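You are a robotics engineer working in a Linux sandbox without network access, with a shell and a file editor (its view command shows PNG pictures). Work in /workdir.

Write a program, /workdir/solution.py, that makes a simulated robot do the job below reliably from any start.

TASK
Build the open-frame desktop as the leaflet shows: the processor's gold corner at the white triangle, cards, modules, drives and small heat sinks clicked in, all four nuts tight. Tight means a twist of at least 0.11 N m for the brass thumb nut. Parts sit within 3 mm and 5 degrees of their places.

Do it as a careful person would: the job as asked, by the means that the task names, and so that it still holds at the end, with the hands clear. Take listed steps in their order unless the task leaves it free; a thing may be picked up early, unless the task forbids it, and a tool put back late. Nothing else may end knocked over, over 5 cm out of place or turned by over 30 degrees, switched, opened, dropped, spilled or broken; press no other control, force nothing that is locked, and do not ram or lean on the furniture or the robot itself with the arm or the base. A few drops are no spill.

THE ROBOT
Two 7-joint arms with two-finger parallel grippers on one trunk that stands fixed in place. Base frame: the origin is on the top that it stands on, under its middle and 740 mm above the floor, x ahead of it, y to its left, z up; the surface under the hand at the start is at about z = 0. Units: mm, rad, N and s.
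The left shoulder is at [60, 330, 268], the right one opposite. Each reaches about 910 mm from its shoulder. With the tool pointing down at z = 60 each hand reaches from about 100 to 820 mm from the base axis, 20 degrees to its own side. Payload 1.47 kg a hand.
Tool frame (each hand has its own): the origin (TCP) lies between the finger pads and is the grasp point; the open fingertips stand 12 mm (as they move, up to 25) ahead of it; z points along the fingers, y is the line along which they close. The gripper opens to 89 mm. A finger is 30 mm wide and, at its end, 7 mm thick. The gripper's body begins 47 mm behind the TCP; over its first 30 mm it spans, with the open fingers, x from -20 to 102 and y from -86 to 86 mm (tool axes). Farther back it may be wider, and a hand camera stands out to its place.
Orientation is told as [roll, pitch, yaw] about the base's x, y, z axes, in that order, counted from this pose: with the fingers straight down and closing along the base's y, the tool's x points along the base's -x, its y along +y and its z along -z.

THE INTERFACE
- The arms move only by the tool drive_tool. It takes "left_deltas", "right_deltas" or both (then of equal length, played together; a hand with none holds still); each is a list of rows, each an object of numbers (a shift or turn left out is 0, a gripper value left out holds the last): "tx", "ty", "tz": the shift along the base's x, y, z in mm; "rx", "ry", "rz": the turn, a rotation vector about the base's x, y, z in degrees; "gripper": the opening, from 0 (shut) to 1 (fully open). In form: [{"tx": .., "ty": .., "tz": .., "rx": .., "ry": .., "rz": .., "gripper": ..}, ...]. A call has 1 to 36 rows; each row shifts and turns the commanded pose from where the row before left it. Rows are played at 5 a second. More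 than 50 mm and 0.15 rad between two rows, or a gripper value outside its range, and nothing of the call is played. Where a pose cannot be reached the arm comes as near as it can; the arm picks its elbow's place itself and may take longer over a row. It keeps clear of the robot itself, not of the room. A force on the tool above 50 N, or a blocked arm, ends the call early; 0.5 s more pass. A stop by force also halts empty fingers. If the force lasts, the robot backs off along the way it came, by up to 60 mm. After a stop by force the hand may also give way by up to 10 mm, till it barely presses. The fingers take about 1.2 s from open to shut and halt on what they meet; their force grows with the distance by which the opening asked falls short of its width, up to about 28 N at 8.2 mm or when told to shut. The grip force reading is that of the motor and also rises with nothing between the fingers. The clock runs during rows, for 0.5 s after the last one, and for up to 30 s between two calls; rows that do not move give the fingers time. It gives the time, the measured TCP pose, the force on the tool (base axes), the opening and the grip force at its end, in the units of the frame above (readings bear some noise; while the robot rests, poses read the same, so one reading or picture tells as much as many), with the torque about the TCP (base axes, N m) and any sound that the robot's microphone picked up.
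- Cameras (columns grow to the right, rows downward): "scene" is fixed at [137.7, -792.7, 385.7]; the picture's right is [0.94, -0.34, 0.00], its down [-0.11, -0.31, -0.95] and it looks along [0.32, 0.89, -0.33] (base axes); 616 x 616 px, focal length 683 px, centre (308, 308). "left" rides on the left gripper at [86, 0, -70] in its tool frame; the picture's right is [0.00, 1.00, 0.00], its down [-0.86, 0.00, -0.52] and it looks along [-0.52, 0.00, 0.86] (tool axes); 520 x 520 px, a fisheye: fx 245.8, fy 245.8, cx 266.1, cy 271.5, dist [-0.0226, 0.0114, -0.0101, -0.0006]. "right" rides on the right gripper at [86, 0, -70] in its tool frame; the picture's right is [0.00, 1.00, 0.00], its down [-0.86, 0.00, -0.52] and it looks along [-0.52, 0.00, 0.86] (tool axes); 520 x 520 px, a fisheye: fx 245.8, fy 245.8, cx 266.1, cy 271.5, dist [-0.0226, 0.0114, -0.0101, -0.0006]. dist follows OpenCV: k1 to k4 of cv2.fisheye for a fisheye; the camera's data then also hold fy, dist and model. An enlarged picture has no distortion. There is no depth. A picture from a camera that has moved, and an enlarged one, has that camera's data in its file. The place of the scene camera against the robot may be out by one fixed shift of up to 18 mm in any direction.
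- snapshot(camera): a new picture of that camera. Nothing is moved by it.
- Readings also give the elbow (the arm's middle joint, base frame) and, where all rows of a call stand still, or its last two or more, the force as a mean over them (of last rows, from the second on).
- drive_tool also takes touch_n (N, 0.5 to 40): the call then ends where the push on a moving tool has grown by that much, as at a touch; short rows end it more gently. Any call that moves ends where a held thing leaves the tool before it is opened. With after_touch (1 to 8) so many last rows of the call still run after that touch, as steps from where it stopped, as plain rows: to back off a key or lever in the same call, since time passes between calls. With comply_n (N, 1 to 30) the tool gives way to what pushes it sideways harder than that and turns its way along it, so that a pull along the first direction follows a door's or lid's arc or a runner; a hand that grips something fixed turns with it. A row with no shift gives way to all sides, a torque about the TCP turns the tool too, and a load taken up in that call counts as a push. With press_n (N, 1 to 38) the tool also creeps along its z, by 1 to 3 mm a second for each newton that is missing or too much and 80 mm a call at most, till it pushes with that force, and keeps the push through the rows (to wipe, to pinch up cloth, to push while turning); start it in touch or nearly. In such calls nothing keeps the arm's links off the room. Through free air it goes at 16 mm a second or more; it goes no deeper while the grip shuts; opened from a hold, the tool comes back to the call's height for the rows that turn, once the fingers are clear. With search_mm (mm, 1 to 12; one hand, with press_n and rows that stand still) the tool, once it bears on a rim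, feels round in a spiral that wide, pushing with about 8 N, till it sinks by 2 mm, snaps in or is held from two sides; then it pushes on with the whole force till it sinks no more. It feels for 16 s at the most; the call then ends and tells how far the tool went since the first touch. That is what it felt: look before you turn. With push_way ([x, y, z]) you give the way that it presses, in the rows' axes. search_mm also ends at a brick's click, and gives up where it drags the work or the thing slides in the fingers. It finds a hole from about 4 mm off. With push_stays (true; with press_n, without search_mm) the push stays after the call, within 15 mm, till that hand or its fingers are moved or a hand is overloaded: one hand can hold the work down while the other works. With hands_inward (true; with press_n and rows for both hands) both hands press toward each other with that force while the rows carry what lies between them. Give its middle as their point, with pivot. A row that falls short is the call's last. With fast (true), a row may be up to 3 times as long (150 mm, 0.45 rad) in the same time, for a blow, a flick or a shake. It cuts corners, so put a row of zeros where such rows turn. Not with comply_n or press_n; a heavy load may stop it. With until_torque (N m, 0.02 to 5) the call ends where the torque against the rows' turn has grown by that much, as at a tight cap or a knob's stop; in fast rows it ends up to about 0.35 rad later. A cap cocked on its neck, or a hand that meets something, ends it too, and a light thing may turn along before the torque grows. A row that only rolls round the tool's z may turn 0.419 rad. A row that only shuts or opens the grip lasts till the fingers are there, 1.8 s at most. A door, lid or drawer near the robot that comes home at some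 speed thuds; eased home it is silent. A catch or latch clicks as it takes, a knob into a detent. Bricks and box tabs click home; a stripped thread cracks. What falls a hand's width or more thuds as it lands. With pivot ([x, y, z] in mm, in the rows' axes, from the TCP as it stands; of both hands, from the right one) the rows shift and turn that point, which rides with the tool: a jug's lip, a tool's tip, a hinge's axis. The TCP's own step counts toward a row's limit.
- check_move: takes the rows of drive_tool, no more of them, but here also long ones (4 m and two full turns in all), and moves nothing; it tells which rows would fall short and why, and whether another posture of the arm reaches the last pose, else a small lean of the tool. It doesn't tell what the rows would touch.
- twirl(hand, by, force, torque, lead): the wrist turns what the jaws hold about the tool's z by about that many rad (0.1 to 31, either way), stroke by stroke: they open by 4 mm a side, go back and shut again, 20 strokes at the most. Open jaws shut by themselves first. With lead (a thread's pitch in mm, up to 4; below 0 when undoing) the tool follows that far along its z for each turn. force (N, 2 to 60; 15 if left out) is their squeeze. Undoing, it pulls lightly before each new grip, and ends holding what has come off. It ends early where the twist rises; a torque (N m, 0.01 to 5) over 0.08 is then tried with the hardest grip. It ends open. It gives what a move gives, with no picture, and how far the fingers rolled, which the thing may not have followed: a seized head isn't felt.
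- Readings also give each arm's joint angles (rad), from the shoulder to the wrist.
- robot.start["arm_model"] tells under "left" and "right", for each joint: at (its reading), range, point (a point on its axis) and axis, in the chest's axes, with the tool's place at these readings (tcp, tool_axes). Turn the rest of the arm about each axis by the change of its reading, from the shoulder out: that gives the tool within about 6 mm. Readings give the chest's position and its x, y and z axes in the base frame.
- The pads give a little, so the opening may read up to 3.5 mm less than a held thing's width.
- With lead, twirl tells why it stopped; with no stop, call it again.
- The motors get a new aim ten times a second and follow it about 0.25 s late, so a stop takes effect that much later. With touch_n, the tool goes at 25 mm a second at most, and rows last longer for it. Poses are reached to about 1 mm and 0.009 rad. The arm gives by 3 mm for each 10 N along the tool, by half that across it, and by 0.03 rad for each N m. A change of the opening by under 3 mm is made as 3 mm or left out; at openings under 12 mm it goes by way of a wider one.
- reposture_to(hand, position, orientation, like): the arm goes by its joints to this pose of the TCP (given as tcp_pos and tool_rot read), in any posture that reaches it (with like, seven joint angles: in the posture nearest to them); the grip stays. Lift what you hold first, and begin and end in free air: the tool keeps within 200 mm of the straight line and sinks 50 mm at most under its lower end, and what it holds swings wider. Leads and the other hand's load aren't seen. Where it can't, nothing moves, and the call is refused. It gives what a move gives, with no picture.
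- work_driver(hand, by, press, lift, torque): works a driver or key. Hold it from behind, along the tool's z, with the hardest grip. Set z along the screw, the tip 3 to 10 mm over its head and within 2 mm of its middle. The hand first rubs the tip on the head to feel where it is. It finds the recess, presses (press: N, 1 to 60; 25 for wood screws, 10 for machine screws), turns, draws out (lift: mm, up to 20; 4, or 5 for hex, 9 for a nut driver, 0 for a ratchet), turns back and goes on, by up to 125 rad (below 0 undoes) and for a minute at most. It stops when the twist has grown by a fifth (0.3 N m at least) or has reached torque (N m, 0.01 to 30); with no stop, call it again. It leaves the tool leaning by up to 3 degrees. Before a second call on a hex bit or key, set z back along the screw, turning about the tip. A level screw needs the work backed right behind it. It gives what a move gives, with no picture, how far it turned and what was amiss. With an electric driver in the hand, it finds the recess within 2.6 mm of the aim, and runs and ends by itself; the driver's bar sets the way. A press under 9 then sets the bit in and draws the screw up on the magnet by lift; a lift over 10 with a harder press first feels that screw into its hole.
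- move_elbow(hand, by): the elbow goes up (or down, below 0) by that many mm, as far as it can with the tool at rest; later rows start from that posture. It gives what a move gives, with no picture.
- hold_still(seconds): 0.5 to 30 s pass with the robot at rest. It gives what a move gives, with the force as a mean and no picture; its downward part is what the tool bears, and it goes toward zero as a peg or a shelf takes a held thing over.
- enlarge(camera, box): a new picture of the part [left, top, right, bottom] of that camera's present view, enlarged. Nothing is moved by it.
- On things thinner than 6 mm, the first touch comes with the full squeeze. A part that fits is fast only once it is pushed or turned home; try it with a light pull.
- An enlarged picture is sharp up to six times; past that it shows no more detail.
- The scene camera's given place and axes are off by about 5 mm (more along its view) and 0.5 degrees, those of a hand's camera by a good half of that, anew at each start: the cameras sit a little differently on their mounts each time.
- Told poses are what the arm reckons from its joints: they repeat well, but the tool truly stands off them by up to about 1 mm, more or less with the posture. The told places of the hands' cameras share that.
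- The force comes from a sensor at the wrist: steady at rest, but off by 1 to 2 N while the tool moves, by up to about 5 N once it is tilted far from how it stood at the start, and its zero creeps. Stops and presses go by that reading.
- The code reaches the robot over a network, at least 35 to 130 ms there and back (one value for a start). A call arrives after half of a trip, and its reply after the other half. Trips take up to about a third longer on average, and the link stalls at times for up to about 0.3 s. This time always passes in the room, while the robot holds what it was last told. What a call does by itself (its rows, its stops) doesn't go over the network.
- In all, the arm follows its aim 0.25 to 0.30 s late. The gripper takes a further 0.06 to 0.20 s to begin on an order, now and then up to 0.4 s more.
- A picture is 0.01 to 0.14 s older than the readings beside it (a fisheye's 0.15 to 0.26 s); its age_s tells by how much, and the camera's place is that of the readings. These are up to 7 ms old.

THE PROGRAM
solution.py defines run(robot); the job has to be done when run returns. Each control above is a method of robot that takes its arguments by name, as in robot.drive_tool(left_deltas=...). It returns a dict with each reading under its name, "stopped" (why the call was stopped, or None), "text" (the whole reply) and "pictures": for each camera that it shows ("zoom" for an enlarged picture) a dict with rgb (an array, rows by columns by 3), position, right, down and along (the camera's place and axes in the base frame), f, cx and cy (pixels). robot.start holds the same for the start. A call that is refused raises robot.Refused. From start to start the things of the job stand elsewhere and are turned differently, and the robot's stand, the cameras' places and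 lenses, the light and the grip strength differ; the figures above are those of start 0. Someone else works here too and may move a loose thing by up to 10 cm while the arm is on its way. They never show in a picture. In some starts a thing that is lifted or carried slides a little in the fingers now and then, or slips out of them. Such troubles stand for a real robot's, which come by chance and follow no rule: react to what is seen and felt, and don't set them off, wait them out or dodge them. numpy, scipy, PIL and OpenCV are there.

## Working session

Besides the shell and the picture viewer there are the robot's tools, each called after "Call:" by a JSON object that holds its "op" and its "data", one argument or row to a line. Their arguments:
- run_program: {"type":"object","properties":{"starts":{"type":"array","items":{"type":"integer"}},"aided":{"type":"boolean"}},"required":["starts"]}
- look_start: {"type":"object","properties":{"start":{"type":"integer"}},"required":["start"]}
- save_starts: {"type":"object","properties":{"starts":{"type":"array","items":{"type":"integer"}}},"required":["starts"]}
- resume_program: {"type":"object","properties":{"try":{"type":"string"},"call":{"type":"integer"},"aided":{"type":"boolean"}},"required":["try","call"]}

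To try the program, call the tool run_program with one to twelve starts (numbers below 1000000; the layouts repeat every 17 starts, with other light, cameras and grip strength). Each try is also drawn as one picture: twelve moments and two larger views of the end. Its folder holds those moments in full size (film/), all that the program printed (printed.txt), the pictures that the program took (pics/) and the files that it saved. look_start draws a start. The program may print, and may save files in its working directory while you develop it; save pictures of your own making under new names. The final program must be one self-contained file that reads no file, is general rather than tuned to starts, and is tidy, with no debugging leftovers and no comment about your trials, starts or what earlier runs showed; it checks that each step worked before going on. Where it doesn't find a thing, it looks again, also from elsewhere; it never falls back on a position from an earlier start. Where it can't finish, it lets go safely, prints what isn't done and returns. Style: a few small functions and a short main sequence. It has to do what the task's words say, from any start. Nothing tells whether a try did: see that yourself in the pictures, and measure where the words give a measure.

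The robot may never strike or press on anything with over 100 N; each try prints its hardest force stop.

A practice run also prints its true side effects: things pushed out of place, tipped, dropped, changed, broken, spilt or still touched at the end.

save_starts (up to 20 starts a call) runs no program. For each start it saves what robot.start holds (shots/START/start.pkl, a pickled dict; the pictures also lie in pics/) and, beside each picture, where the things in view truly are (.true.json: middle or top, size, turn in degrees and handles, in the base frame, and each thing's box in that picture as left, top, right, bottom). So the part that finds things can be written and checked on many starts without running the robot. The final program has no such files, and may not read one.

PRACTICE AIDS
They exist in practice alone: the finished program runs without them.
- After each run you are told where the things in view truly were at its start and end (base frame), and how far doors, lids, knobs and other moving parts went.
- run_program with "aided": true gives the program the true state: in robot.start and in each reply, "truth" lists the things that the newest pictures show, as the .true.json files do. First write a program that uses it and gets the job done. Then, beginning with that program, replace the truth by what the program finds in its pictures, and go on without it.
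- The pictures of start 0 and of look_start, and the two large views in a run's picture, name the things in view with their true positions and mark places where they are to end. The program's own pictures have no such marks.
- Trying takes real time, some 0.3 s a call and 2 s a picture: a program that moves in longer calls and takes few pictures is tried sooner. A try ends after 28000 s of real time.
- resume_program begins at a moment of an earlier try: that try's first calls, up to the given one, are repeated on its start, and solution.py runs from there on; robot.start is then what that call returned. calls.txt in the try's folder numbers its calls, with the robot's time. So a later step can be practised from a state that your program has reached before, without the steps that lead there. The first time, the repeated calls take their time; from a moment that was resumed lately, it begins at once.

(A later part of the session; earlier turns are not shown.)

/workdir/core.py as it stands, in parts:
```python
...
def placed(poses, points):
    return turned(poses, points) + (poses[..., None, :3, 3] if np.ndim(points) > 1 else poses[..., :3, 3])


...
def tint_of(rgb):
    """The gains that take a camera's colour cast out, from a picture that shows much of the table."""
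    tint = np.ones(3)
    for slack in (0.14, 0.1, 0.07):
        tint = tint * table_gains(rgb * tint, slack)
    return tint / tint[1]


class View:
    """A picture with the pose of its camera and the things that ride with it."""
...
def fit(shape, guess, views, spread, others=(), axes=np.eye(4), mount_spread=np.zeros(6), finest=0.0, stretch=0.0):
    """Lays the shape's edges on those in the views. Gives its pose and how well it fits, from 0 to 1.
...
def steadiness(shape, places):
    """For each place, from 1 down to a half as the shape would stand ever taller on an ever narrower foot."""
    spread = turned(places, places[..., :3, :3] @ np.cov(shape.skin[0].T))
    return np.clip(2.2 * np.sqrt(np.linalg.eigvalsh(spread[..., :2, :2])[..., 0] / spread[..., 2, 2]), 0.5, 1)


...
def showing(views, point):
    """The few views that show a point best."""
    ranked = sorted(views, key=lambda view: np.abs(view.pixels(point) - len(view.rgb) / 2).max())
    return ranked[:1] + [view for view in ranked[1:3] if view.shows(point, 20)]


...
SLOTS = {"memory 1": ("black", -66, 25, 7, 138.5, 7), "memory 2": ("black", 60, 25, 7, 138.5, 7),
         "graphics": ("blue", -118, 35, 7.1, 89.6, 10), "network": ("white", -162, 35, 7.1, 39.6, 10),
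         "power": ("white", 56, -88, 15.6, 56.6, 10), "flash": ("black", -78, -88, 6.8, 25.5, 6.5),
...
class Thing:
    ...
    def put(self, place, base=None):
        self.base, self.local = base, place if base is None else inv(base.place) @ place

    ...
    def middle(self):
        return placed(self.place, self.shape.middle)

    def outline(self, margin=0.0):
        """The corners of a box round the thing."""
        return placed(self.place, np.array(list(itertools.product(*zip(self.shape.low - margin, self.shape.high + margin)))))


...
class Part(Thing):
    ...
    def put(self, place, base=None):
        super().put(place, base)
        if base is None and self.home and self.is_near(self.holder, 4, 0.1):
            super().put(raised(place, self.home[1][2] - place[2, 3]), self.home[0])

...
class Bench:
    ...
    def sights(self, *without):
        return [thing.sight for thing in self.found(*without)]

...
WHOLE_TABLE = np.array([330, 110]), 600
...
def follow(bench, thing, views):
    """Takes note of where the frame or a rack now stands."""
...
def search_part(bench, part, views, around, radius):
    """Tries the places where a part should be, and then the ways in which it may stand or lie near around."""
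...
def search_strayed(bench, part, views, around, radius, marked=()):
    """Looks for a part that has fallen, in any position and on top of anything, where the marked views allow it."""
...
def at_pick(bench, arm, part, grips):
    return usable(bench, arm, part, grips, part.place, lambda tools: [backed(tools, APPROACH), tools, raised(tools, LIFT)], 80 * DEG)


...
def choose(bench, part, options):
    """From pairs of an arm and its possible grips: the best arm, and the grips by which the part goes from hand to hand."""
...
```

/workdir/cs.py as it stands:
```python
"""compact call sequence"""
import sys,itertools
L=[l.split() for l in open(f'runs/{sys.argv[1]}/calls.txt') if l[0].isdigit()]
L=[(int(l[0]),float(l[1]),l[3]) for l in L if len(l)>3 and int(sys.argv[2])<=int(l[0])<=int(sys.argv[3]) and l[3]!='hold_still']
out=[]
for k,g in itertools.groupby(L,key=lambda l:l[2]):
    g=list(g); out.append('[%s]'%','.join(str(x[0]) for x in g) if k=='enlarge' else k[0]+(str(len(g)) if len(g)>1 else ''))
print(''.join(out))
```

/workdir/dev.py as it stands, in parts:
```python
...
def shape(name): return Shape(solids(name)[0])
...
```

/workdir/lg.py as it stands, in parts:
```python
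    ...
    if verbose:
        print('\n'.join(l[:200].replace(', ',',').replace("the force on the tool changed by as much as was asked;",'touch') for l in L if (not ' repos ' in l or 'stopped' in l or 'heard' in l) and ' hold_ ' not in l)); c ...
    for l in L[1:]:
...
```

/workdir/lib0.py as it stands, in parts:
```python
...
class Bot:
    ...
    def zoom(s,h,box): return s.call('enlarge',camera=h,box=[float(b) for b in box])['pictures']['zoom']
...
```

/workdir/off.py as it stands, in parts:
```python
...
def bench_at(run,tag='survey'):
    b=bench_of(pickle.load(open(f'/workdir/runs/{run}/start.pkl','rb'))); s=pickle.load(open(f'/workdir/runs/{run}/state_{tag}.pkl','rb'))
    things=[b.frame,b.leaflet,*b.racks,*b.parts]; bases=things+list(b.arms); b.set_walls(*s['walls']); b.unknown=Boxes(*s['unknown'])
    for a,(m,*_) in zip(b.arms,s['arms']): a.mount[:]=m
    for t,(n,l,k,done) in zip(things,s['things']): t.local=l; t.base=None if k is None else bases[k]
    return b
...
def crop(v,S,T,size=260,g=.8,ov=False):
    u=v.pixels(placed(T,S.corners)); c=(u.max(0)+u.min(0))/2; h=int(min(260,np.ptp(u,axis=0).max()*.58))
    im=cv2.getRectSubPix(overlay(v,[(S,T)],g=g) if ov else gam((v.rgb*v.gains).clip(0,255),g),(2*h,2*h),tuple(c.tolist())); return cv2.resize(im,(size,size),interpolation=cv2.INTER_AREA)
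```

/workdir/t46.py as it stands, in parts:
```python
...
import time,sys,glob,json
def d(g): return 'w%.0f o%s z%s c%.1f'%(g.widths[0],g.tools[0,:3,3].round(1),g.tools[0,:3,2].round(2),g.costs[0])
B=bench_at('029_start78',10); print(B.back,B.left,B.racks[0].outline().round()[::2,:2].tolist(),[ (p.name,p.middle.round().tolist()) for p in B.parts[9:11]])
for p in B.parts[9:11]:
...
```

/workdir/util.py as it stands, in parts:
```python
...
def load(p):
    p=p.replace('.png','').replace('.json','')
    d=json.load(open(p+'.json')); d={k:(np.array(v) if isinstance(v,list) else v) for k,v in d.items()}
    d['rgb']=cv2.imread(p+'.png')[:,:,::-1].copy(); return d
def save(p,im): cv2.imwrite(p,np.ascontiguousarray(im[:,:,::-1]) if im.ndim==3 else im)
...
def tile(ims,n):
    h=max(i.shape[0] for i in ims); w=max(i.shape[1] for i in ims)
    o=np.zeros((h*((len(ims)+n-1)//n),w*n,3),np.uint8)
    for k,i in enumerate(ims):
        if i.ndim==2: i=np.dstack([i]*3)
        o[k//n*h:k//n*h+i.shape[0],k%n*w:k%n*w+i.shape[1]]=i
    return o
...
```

```bash
cd /workdir; export OMP_NUM_THREADS=1 OPENBLAS_NUM_THREADS=1; cat >> off.py <<'E'
def final_views(run,calls):
    """views of a run without logs (identity mounts)"""
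    F=sorted((int(os.path.basename(f).split('_')[0]),f) for f in glob.glob(f'/workdir/runs/{run}/pics/*zoom.png'))
    Cn=[int(l.split()[0]) for l in open(f'/workdir/runs/{run}/calls.txt') if 'enlarge' in l]; F=dict((c,f) for c,(n,f) in zip(Cn,F)); out=[]
    for c in (calls if isinstance(calls,list) else [c for c in Cn if calls[0]<=c<=calls[1]]):
        p=load(F[c]); out.append(View(p,np.eye(4),tint_of(p['rgb']),[],None))
    return out
E
cat > t47.py <<'E'
from off import *
import time,sys,glob,json
def d(g): return 'w%.0f o%s z%s c%.1f'%(g.widths[0],g.tools[0,:3,3].round(1),g.tools[0,:3,2].round(2),g.costs[0])
B=bench_at('029_start78',10); p=B.parts[10]; p.strayed=True
R=B.racks[0]; V=final_views('031_start95',(90,100)); follow(B,R,final_views('031_start95',[1268,1271,1274,1281,1284])); print(R.outline().round()[::2,:2].tolist())
for calls in ([1227,1230,1234],[1287,1290,1293],[1355,1358,1361],[1421,1424,1429]):
    V=final_views('031_start95',calls); p.local=None
    T,q=search_strayed(B,p,V,np.array([333,-358,3.]),22); p.put(T); print(round(q,2),p.middle.round(1),T[2,:3].round(3),placed(T,p.shape.corners)[:,2].min().round(1))
    opts=[(a,at_pick(B,a,p,p.grips)[0]) for a in B.arms]; print([(a.side,np.isfinite(g.costs).sum()) for a,g in opts])
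    try:
        arm,ch=choose(B,p,opts); print(arm.side,*map(d,ch))
    except Trouble as e: print(e)
E
python3 t47.py
```

```text
[[392.0, -186.0], [530.0, -178.0], [406.0, -422.0], [544.0, -414.0]]
0.19 [ 331.7 -356.1    3.8] [-0.999  0.002  0.032] 0.1
[('left', np.int64(0)), ('right', np.int64(0))]
no grip gets the memory stick into its place
0.24 [ 332.9 -355.3    3.6] [-0.999 -0.001  0.035] -0.0
[('left', np.int64(0)), ('right', np.int64(0))]
no grip gets the memory stick into its place
0.21 [ 332.5 -355.1    3.6] [-1.     0.002  0.029] -0.1
[('left', np.int64(0)), ('right', np.int64(0))]
no grip gets the memory stick into its place
0.16 [ 334.1 -356.4    5.7] [-0.998  0.004  0.058] 1.6
[('left', np.int64(14)), ('right', np.int64(28))]
left w36 o[-22. -24.  18.] z[1. 0. 0.] c2.7 w7 o[ 0.  16.  49.7] z[ 0. -0. -1.] c7.3
```

```bash
cd /workdir; export OMP_NUM_THREADS=1 OPENBLAS_NUM_THREADS=1; python3 pv.py 031_start100 -l 940 1130; python3 cs.py 031_start100 940 1130; grep -n "" runs/031_start100/calls.txt | head -0; S=330 python3 pv.py 031_start100 1010 1125 6
```

```text
940:282,92 954:487,-202 957:496,-131 964:548,-178 971:552,-178 977:273,207 979:273,207 982:294,209 984:294,209 999:491,-143 1002:500,-101 1008:558,-136 1019:281,273 1022:299,273 1033:443,135 1036:528,180 1039:453,146 1042:438,133 1045:206,414 1048:353,386 1051:530,383 1054:202,205 1057:304,179 1060:511,178 1063:86,-17 1066:294,-22 1069:501,-27 1073:166,-224 1076:367,-220 1079:524,-230 1082:206,-398 1085:307,-435 1088:519,-434 1092:423,109 1095:422,108 1099:501,111 1107:453,139 1110:519,179 1113:464,146 1116:444,138 1119:185,396 1122:317,380 1125:454,398 1128:82,187
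[940]d10r[954]r[957]rdr3[964]d5[971]r4[977,979]d[982,984]d10r2[999]r[1002]rdr2[1008]d5r4[1019]d[1022]d7r[1033]r[1036]r[1039]r[1042]r[1045]r[1048]r[1051]r[1054]r[1057]r[1060]r[1063]r[1066]r[1069]r2[1073]r[1076]r[1079]r[1082]r[1085]r[1088]r2[1092]r[1095]dr[1099]d5r[1107]r[1110]r[1113]r[1116]r[1119]r[1122]r[1125]r[1128]r
31
```

View /workdir/v/a.png

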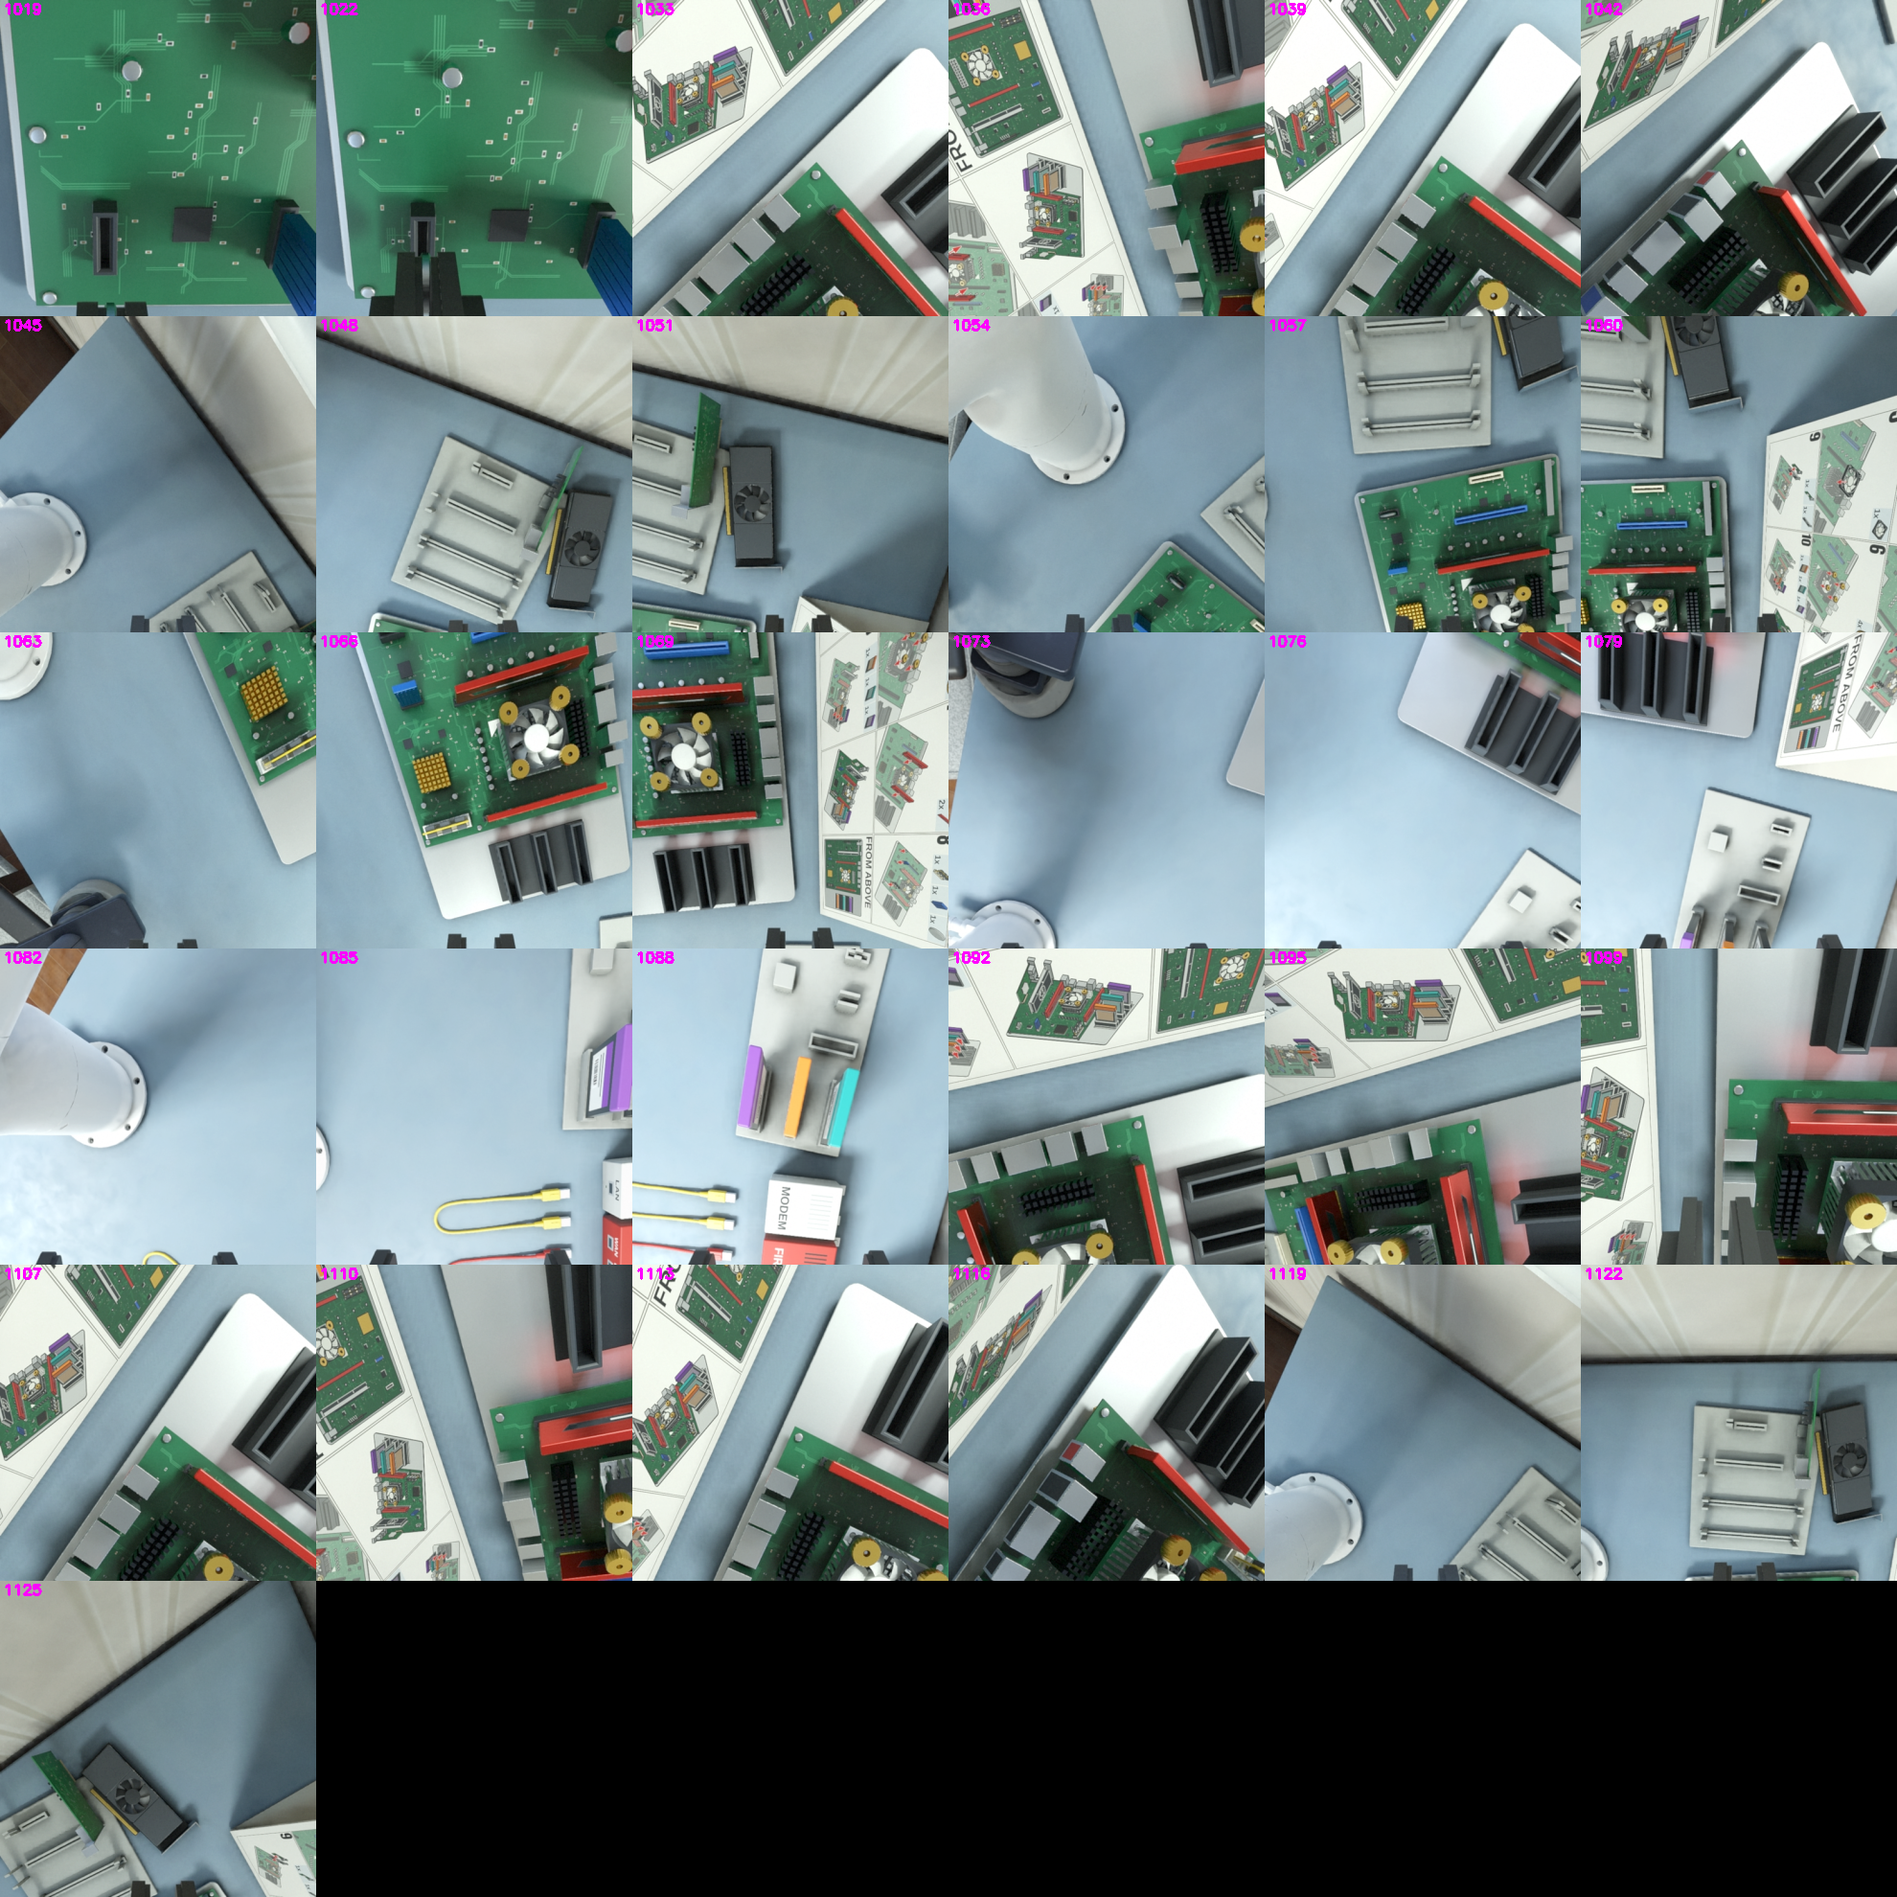

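```bash
cd /workdir; export OMP_NUM_THREADS=1 OPENBLAS_NUM_THREADS=1; cat > t48.py <<'E'
from off import *
import time,sys,glob,json
B=bench_at('029_start83','survey'); p=B.parts[14]
V=final_views('031_start100',(33,100)); print(len(V))
for t in (B.frame,*B.racks): follow(B,t,V)
g=B.parts[15]; g.put(search_part(B,g,V,*WHOLE_TABLE)[0]); print('graphics',g.middle.round())
ims=[]
def show(T,q,t0):
    m=placed(T,p.shape.middle); print(round(q,2),m.round(),T[2,:3].round(2),'%.0fs'%(time.time()-t0)); ims.append(crop(showing(V,m)[0],p.shape,T,300,ov=True))
for k in range(3):
    p.local=p.base=None; p.strayed=False; t0=time.time(); show(*search_part(B,p,V,*WHOLE_TABLE),t0)
for k in range(3):
    p.local=p.base=None; t0=time.time(); show(*search_strayed(B,p,V,*WHOLE_TABLE),t0)
for k in range(2):
    p.local=p.base=None; t0=time.time(); T,q=search_strayed(B,p,V,np.array([430,450]),60); show(T,q,t0); print('  raw',fit(p.shape,T,showing(V,placed(T,p.shape.middle)),np.array([1,1,1,.01,.01,.01]),B.sights(p),finest=.35)[1],steadiness(p.shape,T))
save('v/a.png',tile(ims,4))
E
python3 t48.py
```

```text
20
graphics [467. 460.  11.]
0.43 [401. 507.  39.] [-0.12 -0.12  0.99] 9s
0.24 [499.  73.  40.] [-0.01 -0.11  0.99] 8s
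0.28 [499.  94.  44.] [-0.01  0.01  1.  ] 8s
0.28 [ 495. -439.   15.] [ 0.11  0.94 -0.33] 19s
0.22 [ 581. -416.   63.] [0.37 0.86 0.36] 19s
0.18 [ 580. -422.   49.] [-0.32  0.94 -0.12] 18s
0.26 [401. 507.  39.] [-0.12 -0.12  0.99] 17s
  raw 0.4311020253954639 0.598601482991712
0.08 [397. 377.  48.] [ 0.3  -0.96  0.01] 16s
  raw 0.09963925611449918 0.8184624511788899
```

View /workdir/v/a.png

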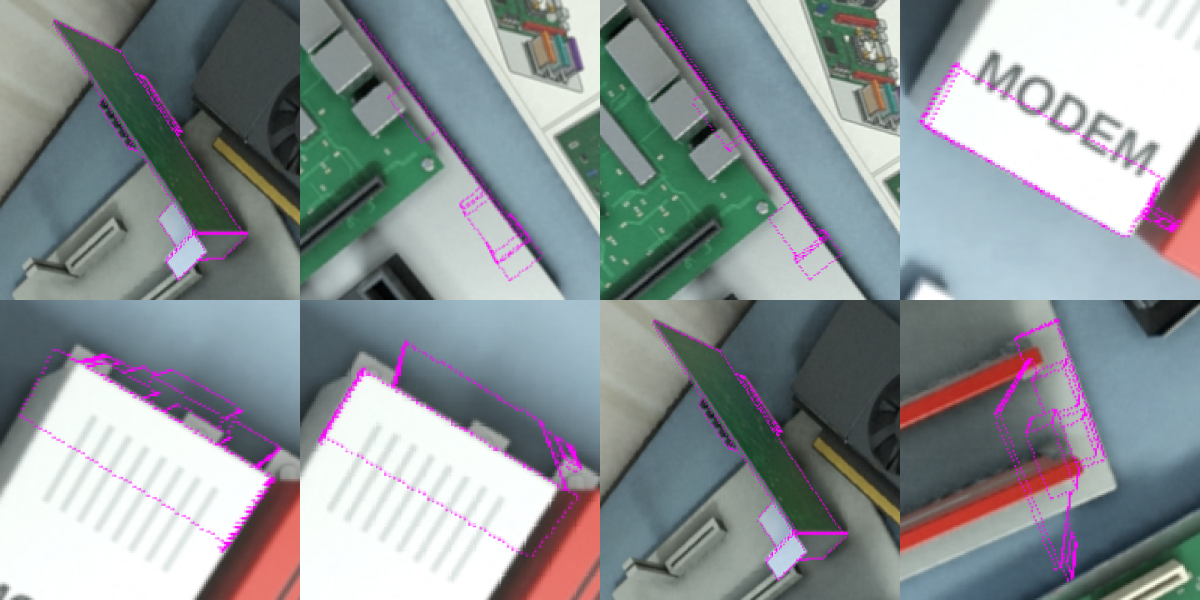

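```bash
cd /workdir; python3 lg.py 030 13 | cut -c1-900; for s in 79 85; do awk '/===== 13/,/RESULT/' runs/030_start$s/dev.txt | grep -v " repos \| hold_ " | awk '/slipped/{c++} c>=1' | grep -m2 -A9 "^choose coin" | cut -c1-200 | sed 's/, /,/g;s/the force on the tool changed by as much as was asked/touch/'; done
```

```text
## 030_start77
13 coin c @344 S22q.42 R[3.2] T.60:1.0 **carry** <thud> {slipped out} S22q.15 S600q.89 S22q.81 L[20.0,3.2] T.59:0.1 h.53:0.3 h.54:1.3 T.39:1.6 f.53:0.9 f.56:0.1 z9.2 z-3.6 z-6.2 f.27:0.5 PF f.56:0.6 !545 t806 drild thing left the tool; the commanded pose is no'} RF {is not home} S22q.13 S600q.83 S22q.36 L[20.0] T.00:0.0 {is no longer where it was} S22q.16 S600q.56 S22q.19 S600q.39 S22q.18 S600q.31 S22q.26 {no grip gets  into its place} S22q.33 {no grip gets  into its place} S22q.29 {no grip gets  into its place} S22q.25 {no grip gets  into its place} S22q.24 S600q.29 GAVEUP {RESULT False} {processor, chipset heat sink, regulator }
## 030_start79
13 coin c @361 S22q.46 R[3.2] T.58:0.6 **carry** <thud> {slipped out} S22q.21 S600q.91 S22q.38 R[3.2] T.90:5.5 {fingers missed} S22q.32 {no grip gets  into its place} S22q.28 L[20.0,20.0] T.29:1.4 !501 t779 drild thing left the tool; the commanded pose is no'} {slipped out} S22q.41 L[20.0,3.2] T.51:1.6 {fingers missed} !R S22q.34 {no grip gets  into its place} S22q.33 L[20.0,3.2] T.56:1.5 {fingers missed} S22q.29 {no grip gets  into its place} S22q.27 L[20.0,3.2] T.53:1.7 {fingers missed} {RESULT False} {processor, chipset heat sink, regulator }
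## 030_start82
13 coin c @510 S22q.40 R[3.2] T.53:0.6 **carry** <thud> {slipped out} S22q.23 S600q.68 S22q.45 R[3.2] T.75:1.1 {fingers missed} S22q.18 S600q.47 S22q.47 R[3.2] T.82:0.9 {fingers missed} S22q.27 L[3.2] T.63:1.4 {fingers missed} S22q.22 S600q.45 S22q.39 R[3.2] T.69:6.9 {fingers missed} S22q.24 S600q.49 S22q.50 L[20.0] T.26:2.1 {fingers missed} S22q.25 L[20.0] T.47:6.8 {fingers missed} S22q.24 L[3.2] T.61:0.3 {fingers missed} S22q.22 S600q.59 S22q.55 {no grip gets  into its place} {RESULT False} {processor, chipset heat sink, regulator }
## 030_start85
13 coin c @387 S22q.37 L[3.2] T.78:0.7 **carry** {slipped out} S22q.20 S600q.59 S22q.47 L[3.2] T.87:0.3 {fingers missed} S22q.24 S600q.43 S22q.32 S600q.55 S22q.46 L[3.2] T.59:3.3 {fingers missed} S22q.23 S600q.47 S22q.31 S600q.41 S22q.46 L[3.2] T.89:0.9 {fingers missed} S22q.21 S600q.39 S22q.47 R[3.2] T.64:0.6 {fingers missed} S22q.17 S600q.44 S22q.45 L[3.2] T.58:2.8 {fingers missed} S22q.24 L[3.2] T.69:0.4 {fingers missed} S22q.20 GAVEUP {RESULT False} {processor, chipset heat sink, regulator }
choose coin cell right [(3.2,[0.0,0.0,38.0],[0.0,0.0,-1.0],2.3)] (1.2s)
  456 t704 drive r 1x{gripper: 0.13} {} -> [490.6,-30.0,179.2] F [1.8,0.2,-0.4] g 10.8 
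  fit take #461 q0.90 d [1.92,2.82,-4.36] [1.7,-0.7,0.0] f1473 err 
  462 t711 drive r 2x{tx: 3.01,ty: -0.14,tz: -24.29,rx: 1.72,ry: -0.68,rz: 0.05} {} -> [538.9,-107.9,87.5] F [0.4,-0.1,-0.3] g 10.8 
  463 t715 drive r 12x{tx: 4.94,ty: -0.34,tz: -44.73} {touch_n: 5} -> [544.1,-106.8,45.6] F [0.6,0.1,-0.4] g 10.8 {'stopped': ' touch;'}
  464 t716 drive r 1x{tx: -0.05,tz: 0.5} {} -> [543.9,-106.8,45.6] F [0.7,0.0,-0.2] g 10.8 
  465 t717 drive r 1x{gripper: 0.0} {} -> [544.1,-107.9,45.5] F [0.4,0.0,-0.5] g 0.0 
  466 t718 drive r 1x{gripper: 0.13} {} -> [544.2,-107.8,45.6] F [0.2,0.3,-0.3] g 10.8 
  467 t720 drive r 4x{tx: -6.95,ty: -0.49,tz: 64.11,rx: -0.04,ry: -0.11} {} -> [536.7,-108.3,109.9] F [0.5,0.0,-0.6] g 10.8 
take TROUBLE the fingers missed the coin cell
--
choose coin cell left [(20.0,[-27.0,-1.0,8.0],[0.87,0.25,0.43],4.9),(20.0,[18.0,17.0,0.0],[-0.26,-0.84,0.48],11.1)] (2.2s)
  490 t763 drive l 1x{gripper: 0.31} {} -> [332.9,330.3,622.4] F [-0.5,0.5,-0.7] g 27.9 
  fit take #494 q0.29 d [-1.29,0.57,-0.01] [-1.0,0.7,-0.5] f1457 err 
  495 t770 drive l 2x{tx: 2.98,ty: 5.02,tz: -19.4,rx: -1.03,ry: 0.74,rz: -0.49} {} -> [554.1,-84.6,75.9] F [0.2,0.2,-0.3] g 27.9 
  496 t773 drive l 12x{tx: 6.98,ty: 6.14,tz: -43.52} {touch_n: 5} -> [561.2,-78.6,32.5] F [0.2,0.2,0.1] g 27.9 
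  497 t774 drive l 1x{gripper: 0.25} {} -> [561.4,-78.7,32.9] F [1.2,0.0,0.4] g 22.0 
  498 t775 drive l 3x{tx: 0.55,ty: 0.48,tz: -3.42} {touch_n: 4} -> [561.5,-78.8,32.9] F [0.3,0.0,0.4] g 22.0 {'stopped': ' touch;'}
  499 t776 drive l 1x{tx: -0.08,ty: -0.07,tz: 0.49} {} -> [560.7,-78.7,33.0] F [0.5,0.2,0.0] g 22.0 
  500 t778 drive l 1x{gripper: 0.0} {} -> [560.8,-78.4,33.3] F [0.4,0.4,0.7] g 18.9 
  501 t779 drive l 5x{tx: -0.62,ty: 0.47,tz: 21.91,rx: -0.02,ry: -0.05} {touch_n: np.float64(5.4395481858276815)} -> [560.7,-78.8,42.7] F [0.1,0.1,-0.3] g 0.0 {'stopped': ' the held thing left
choose coin cell left [(3.2,[0.0,0.0,38.0],[0.0,0.0,-1.0],3.2)] (0.5s)
  482 t708 drive l 1x{gripper: 0.13} {} -> [292.6,406.5,186.4] F [0.9,0.5,-0.3] g 10.8 
  fit take #485 q0.87 d [-0.21,0.18,-0.18] [0.3,0.0,-0.3] f1476 err 
  486 t713 drive l 2x{tx: -3.83,ty: 9.39,tz: -17.57,rx: 0.29,ry: 0.05,rz: -0.3} {} -> [352.3,472.0,82.2] F [0.5,0.8,-0.2] g 10.8 
  487 t716 drive l 12x{tx: -7.78,ty: 21.82,tz: -38.58} {touch_n: 5} -> [344.5,494.2,43.7] F [0.2,0.6,-0.2] g 10.8 
  488 t718 drive l 1x{gripper: 0.0} {} -> [345.2,493.4,43.6] F [0.3,0.5,-0.2] g 0.0 
  489 t719 drive l 1x{gripper: 0.13} {} -> [345.2,493.4,43.5] F [0.3,0.6,-0.3] g 10.8 
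  490 t720 drive l 4x{tx: 12.38,ty: -32.26,tz: 55.65,rx: 0.23,rz: -0.04} {} -> [357.6,460.4,99.7] F [0.4,0.6,-0.6] g 10.8 
take TROUBLE the fingers missed the coin cell
SAY coin cell: the fingers missed the coin cell
--
choose coin cell left [(3.2,[0.0,17.0,33.0],[0.0,-0.87,-0.5],3.9)] (0.7s)
  618 t912 drive l 1x{gripper: 0.13} {} -> [367.3,466.6,184.8] F [0.6,0.5,0.4] g 10.8 
  fit take #623 q0.59 d [0.14,-2.23,-2.46] [0.4,0.0,-0.1] f1455 err 
  624 t919 drive l 2x{tx: -0.09,ty: 7.17,tz: -20.15,rx: 0.36,ry: -0.01,rz: -0.14} {} -> [373.0,484.4,77.9] F [0.7,0.7,-0.1] g 10.8 
  625 t922 drive l 12x{tx: -0.22,ty: 22.21,tz: -39.13} {touch_n: 5} -> [373.5,506.9,38.0] F [0.5,0.7,0.1] g 10.8 
  626 t923 drive l 1x{gripper: 0.0} {} -> [373.4,506.7,37.9] F [0.5,0.8,0.1] g 0.0 
  627 t924 drive l 1x{gripper: 0.13} {} -> [373.4,506.6,37.8] F [0.5,0.7,0.1] g 10.8 
  628 t927 drive l 4x{tx: 0.25,ty: -31.8,tz: 55.67,rx: -0.07,ry: -0.06} {} -> [374.5,475.3,93.6] F [0.8,0.9,-0.2] g 10.8 
take TROUBLE the fingers missed the coin cell
SAY coin cell: the fingers missed the coin cell
```

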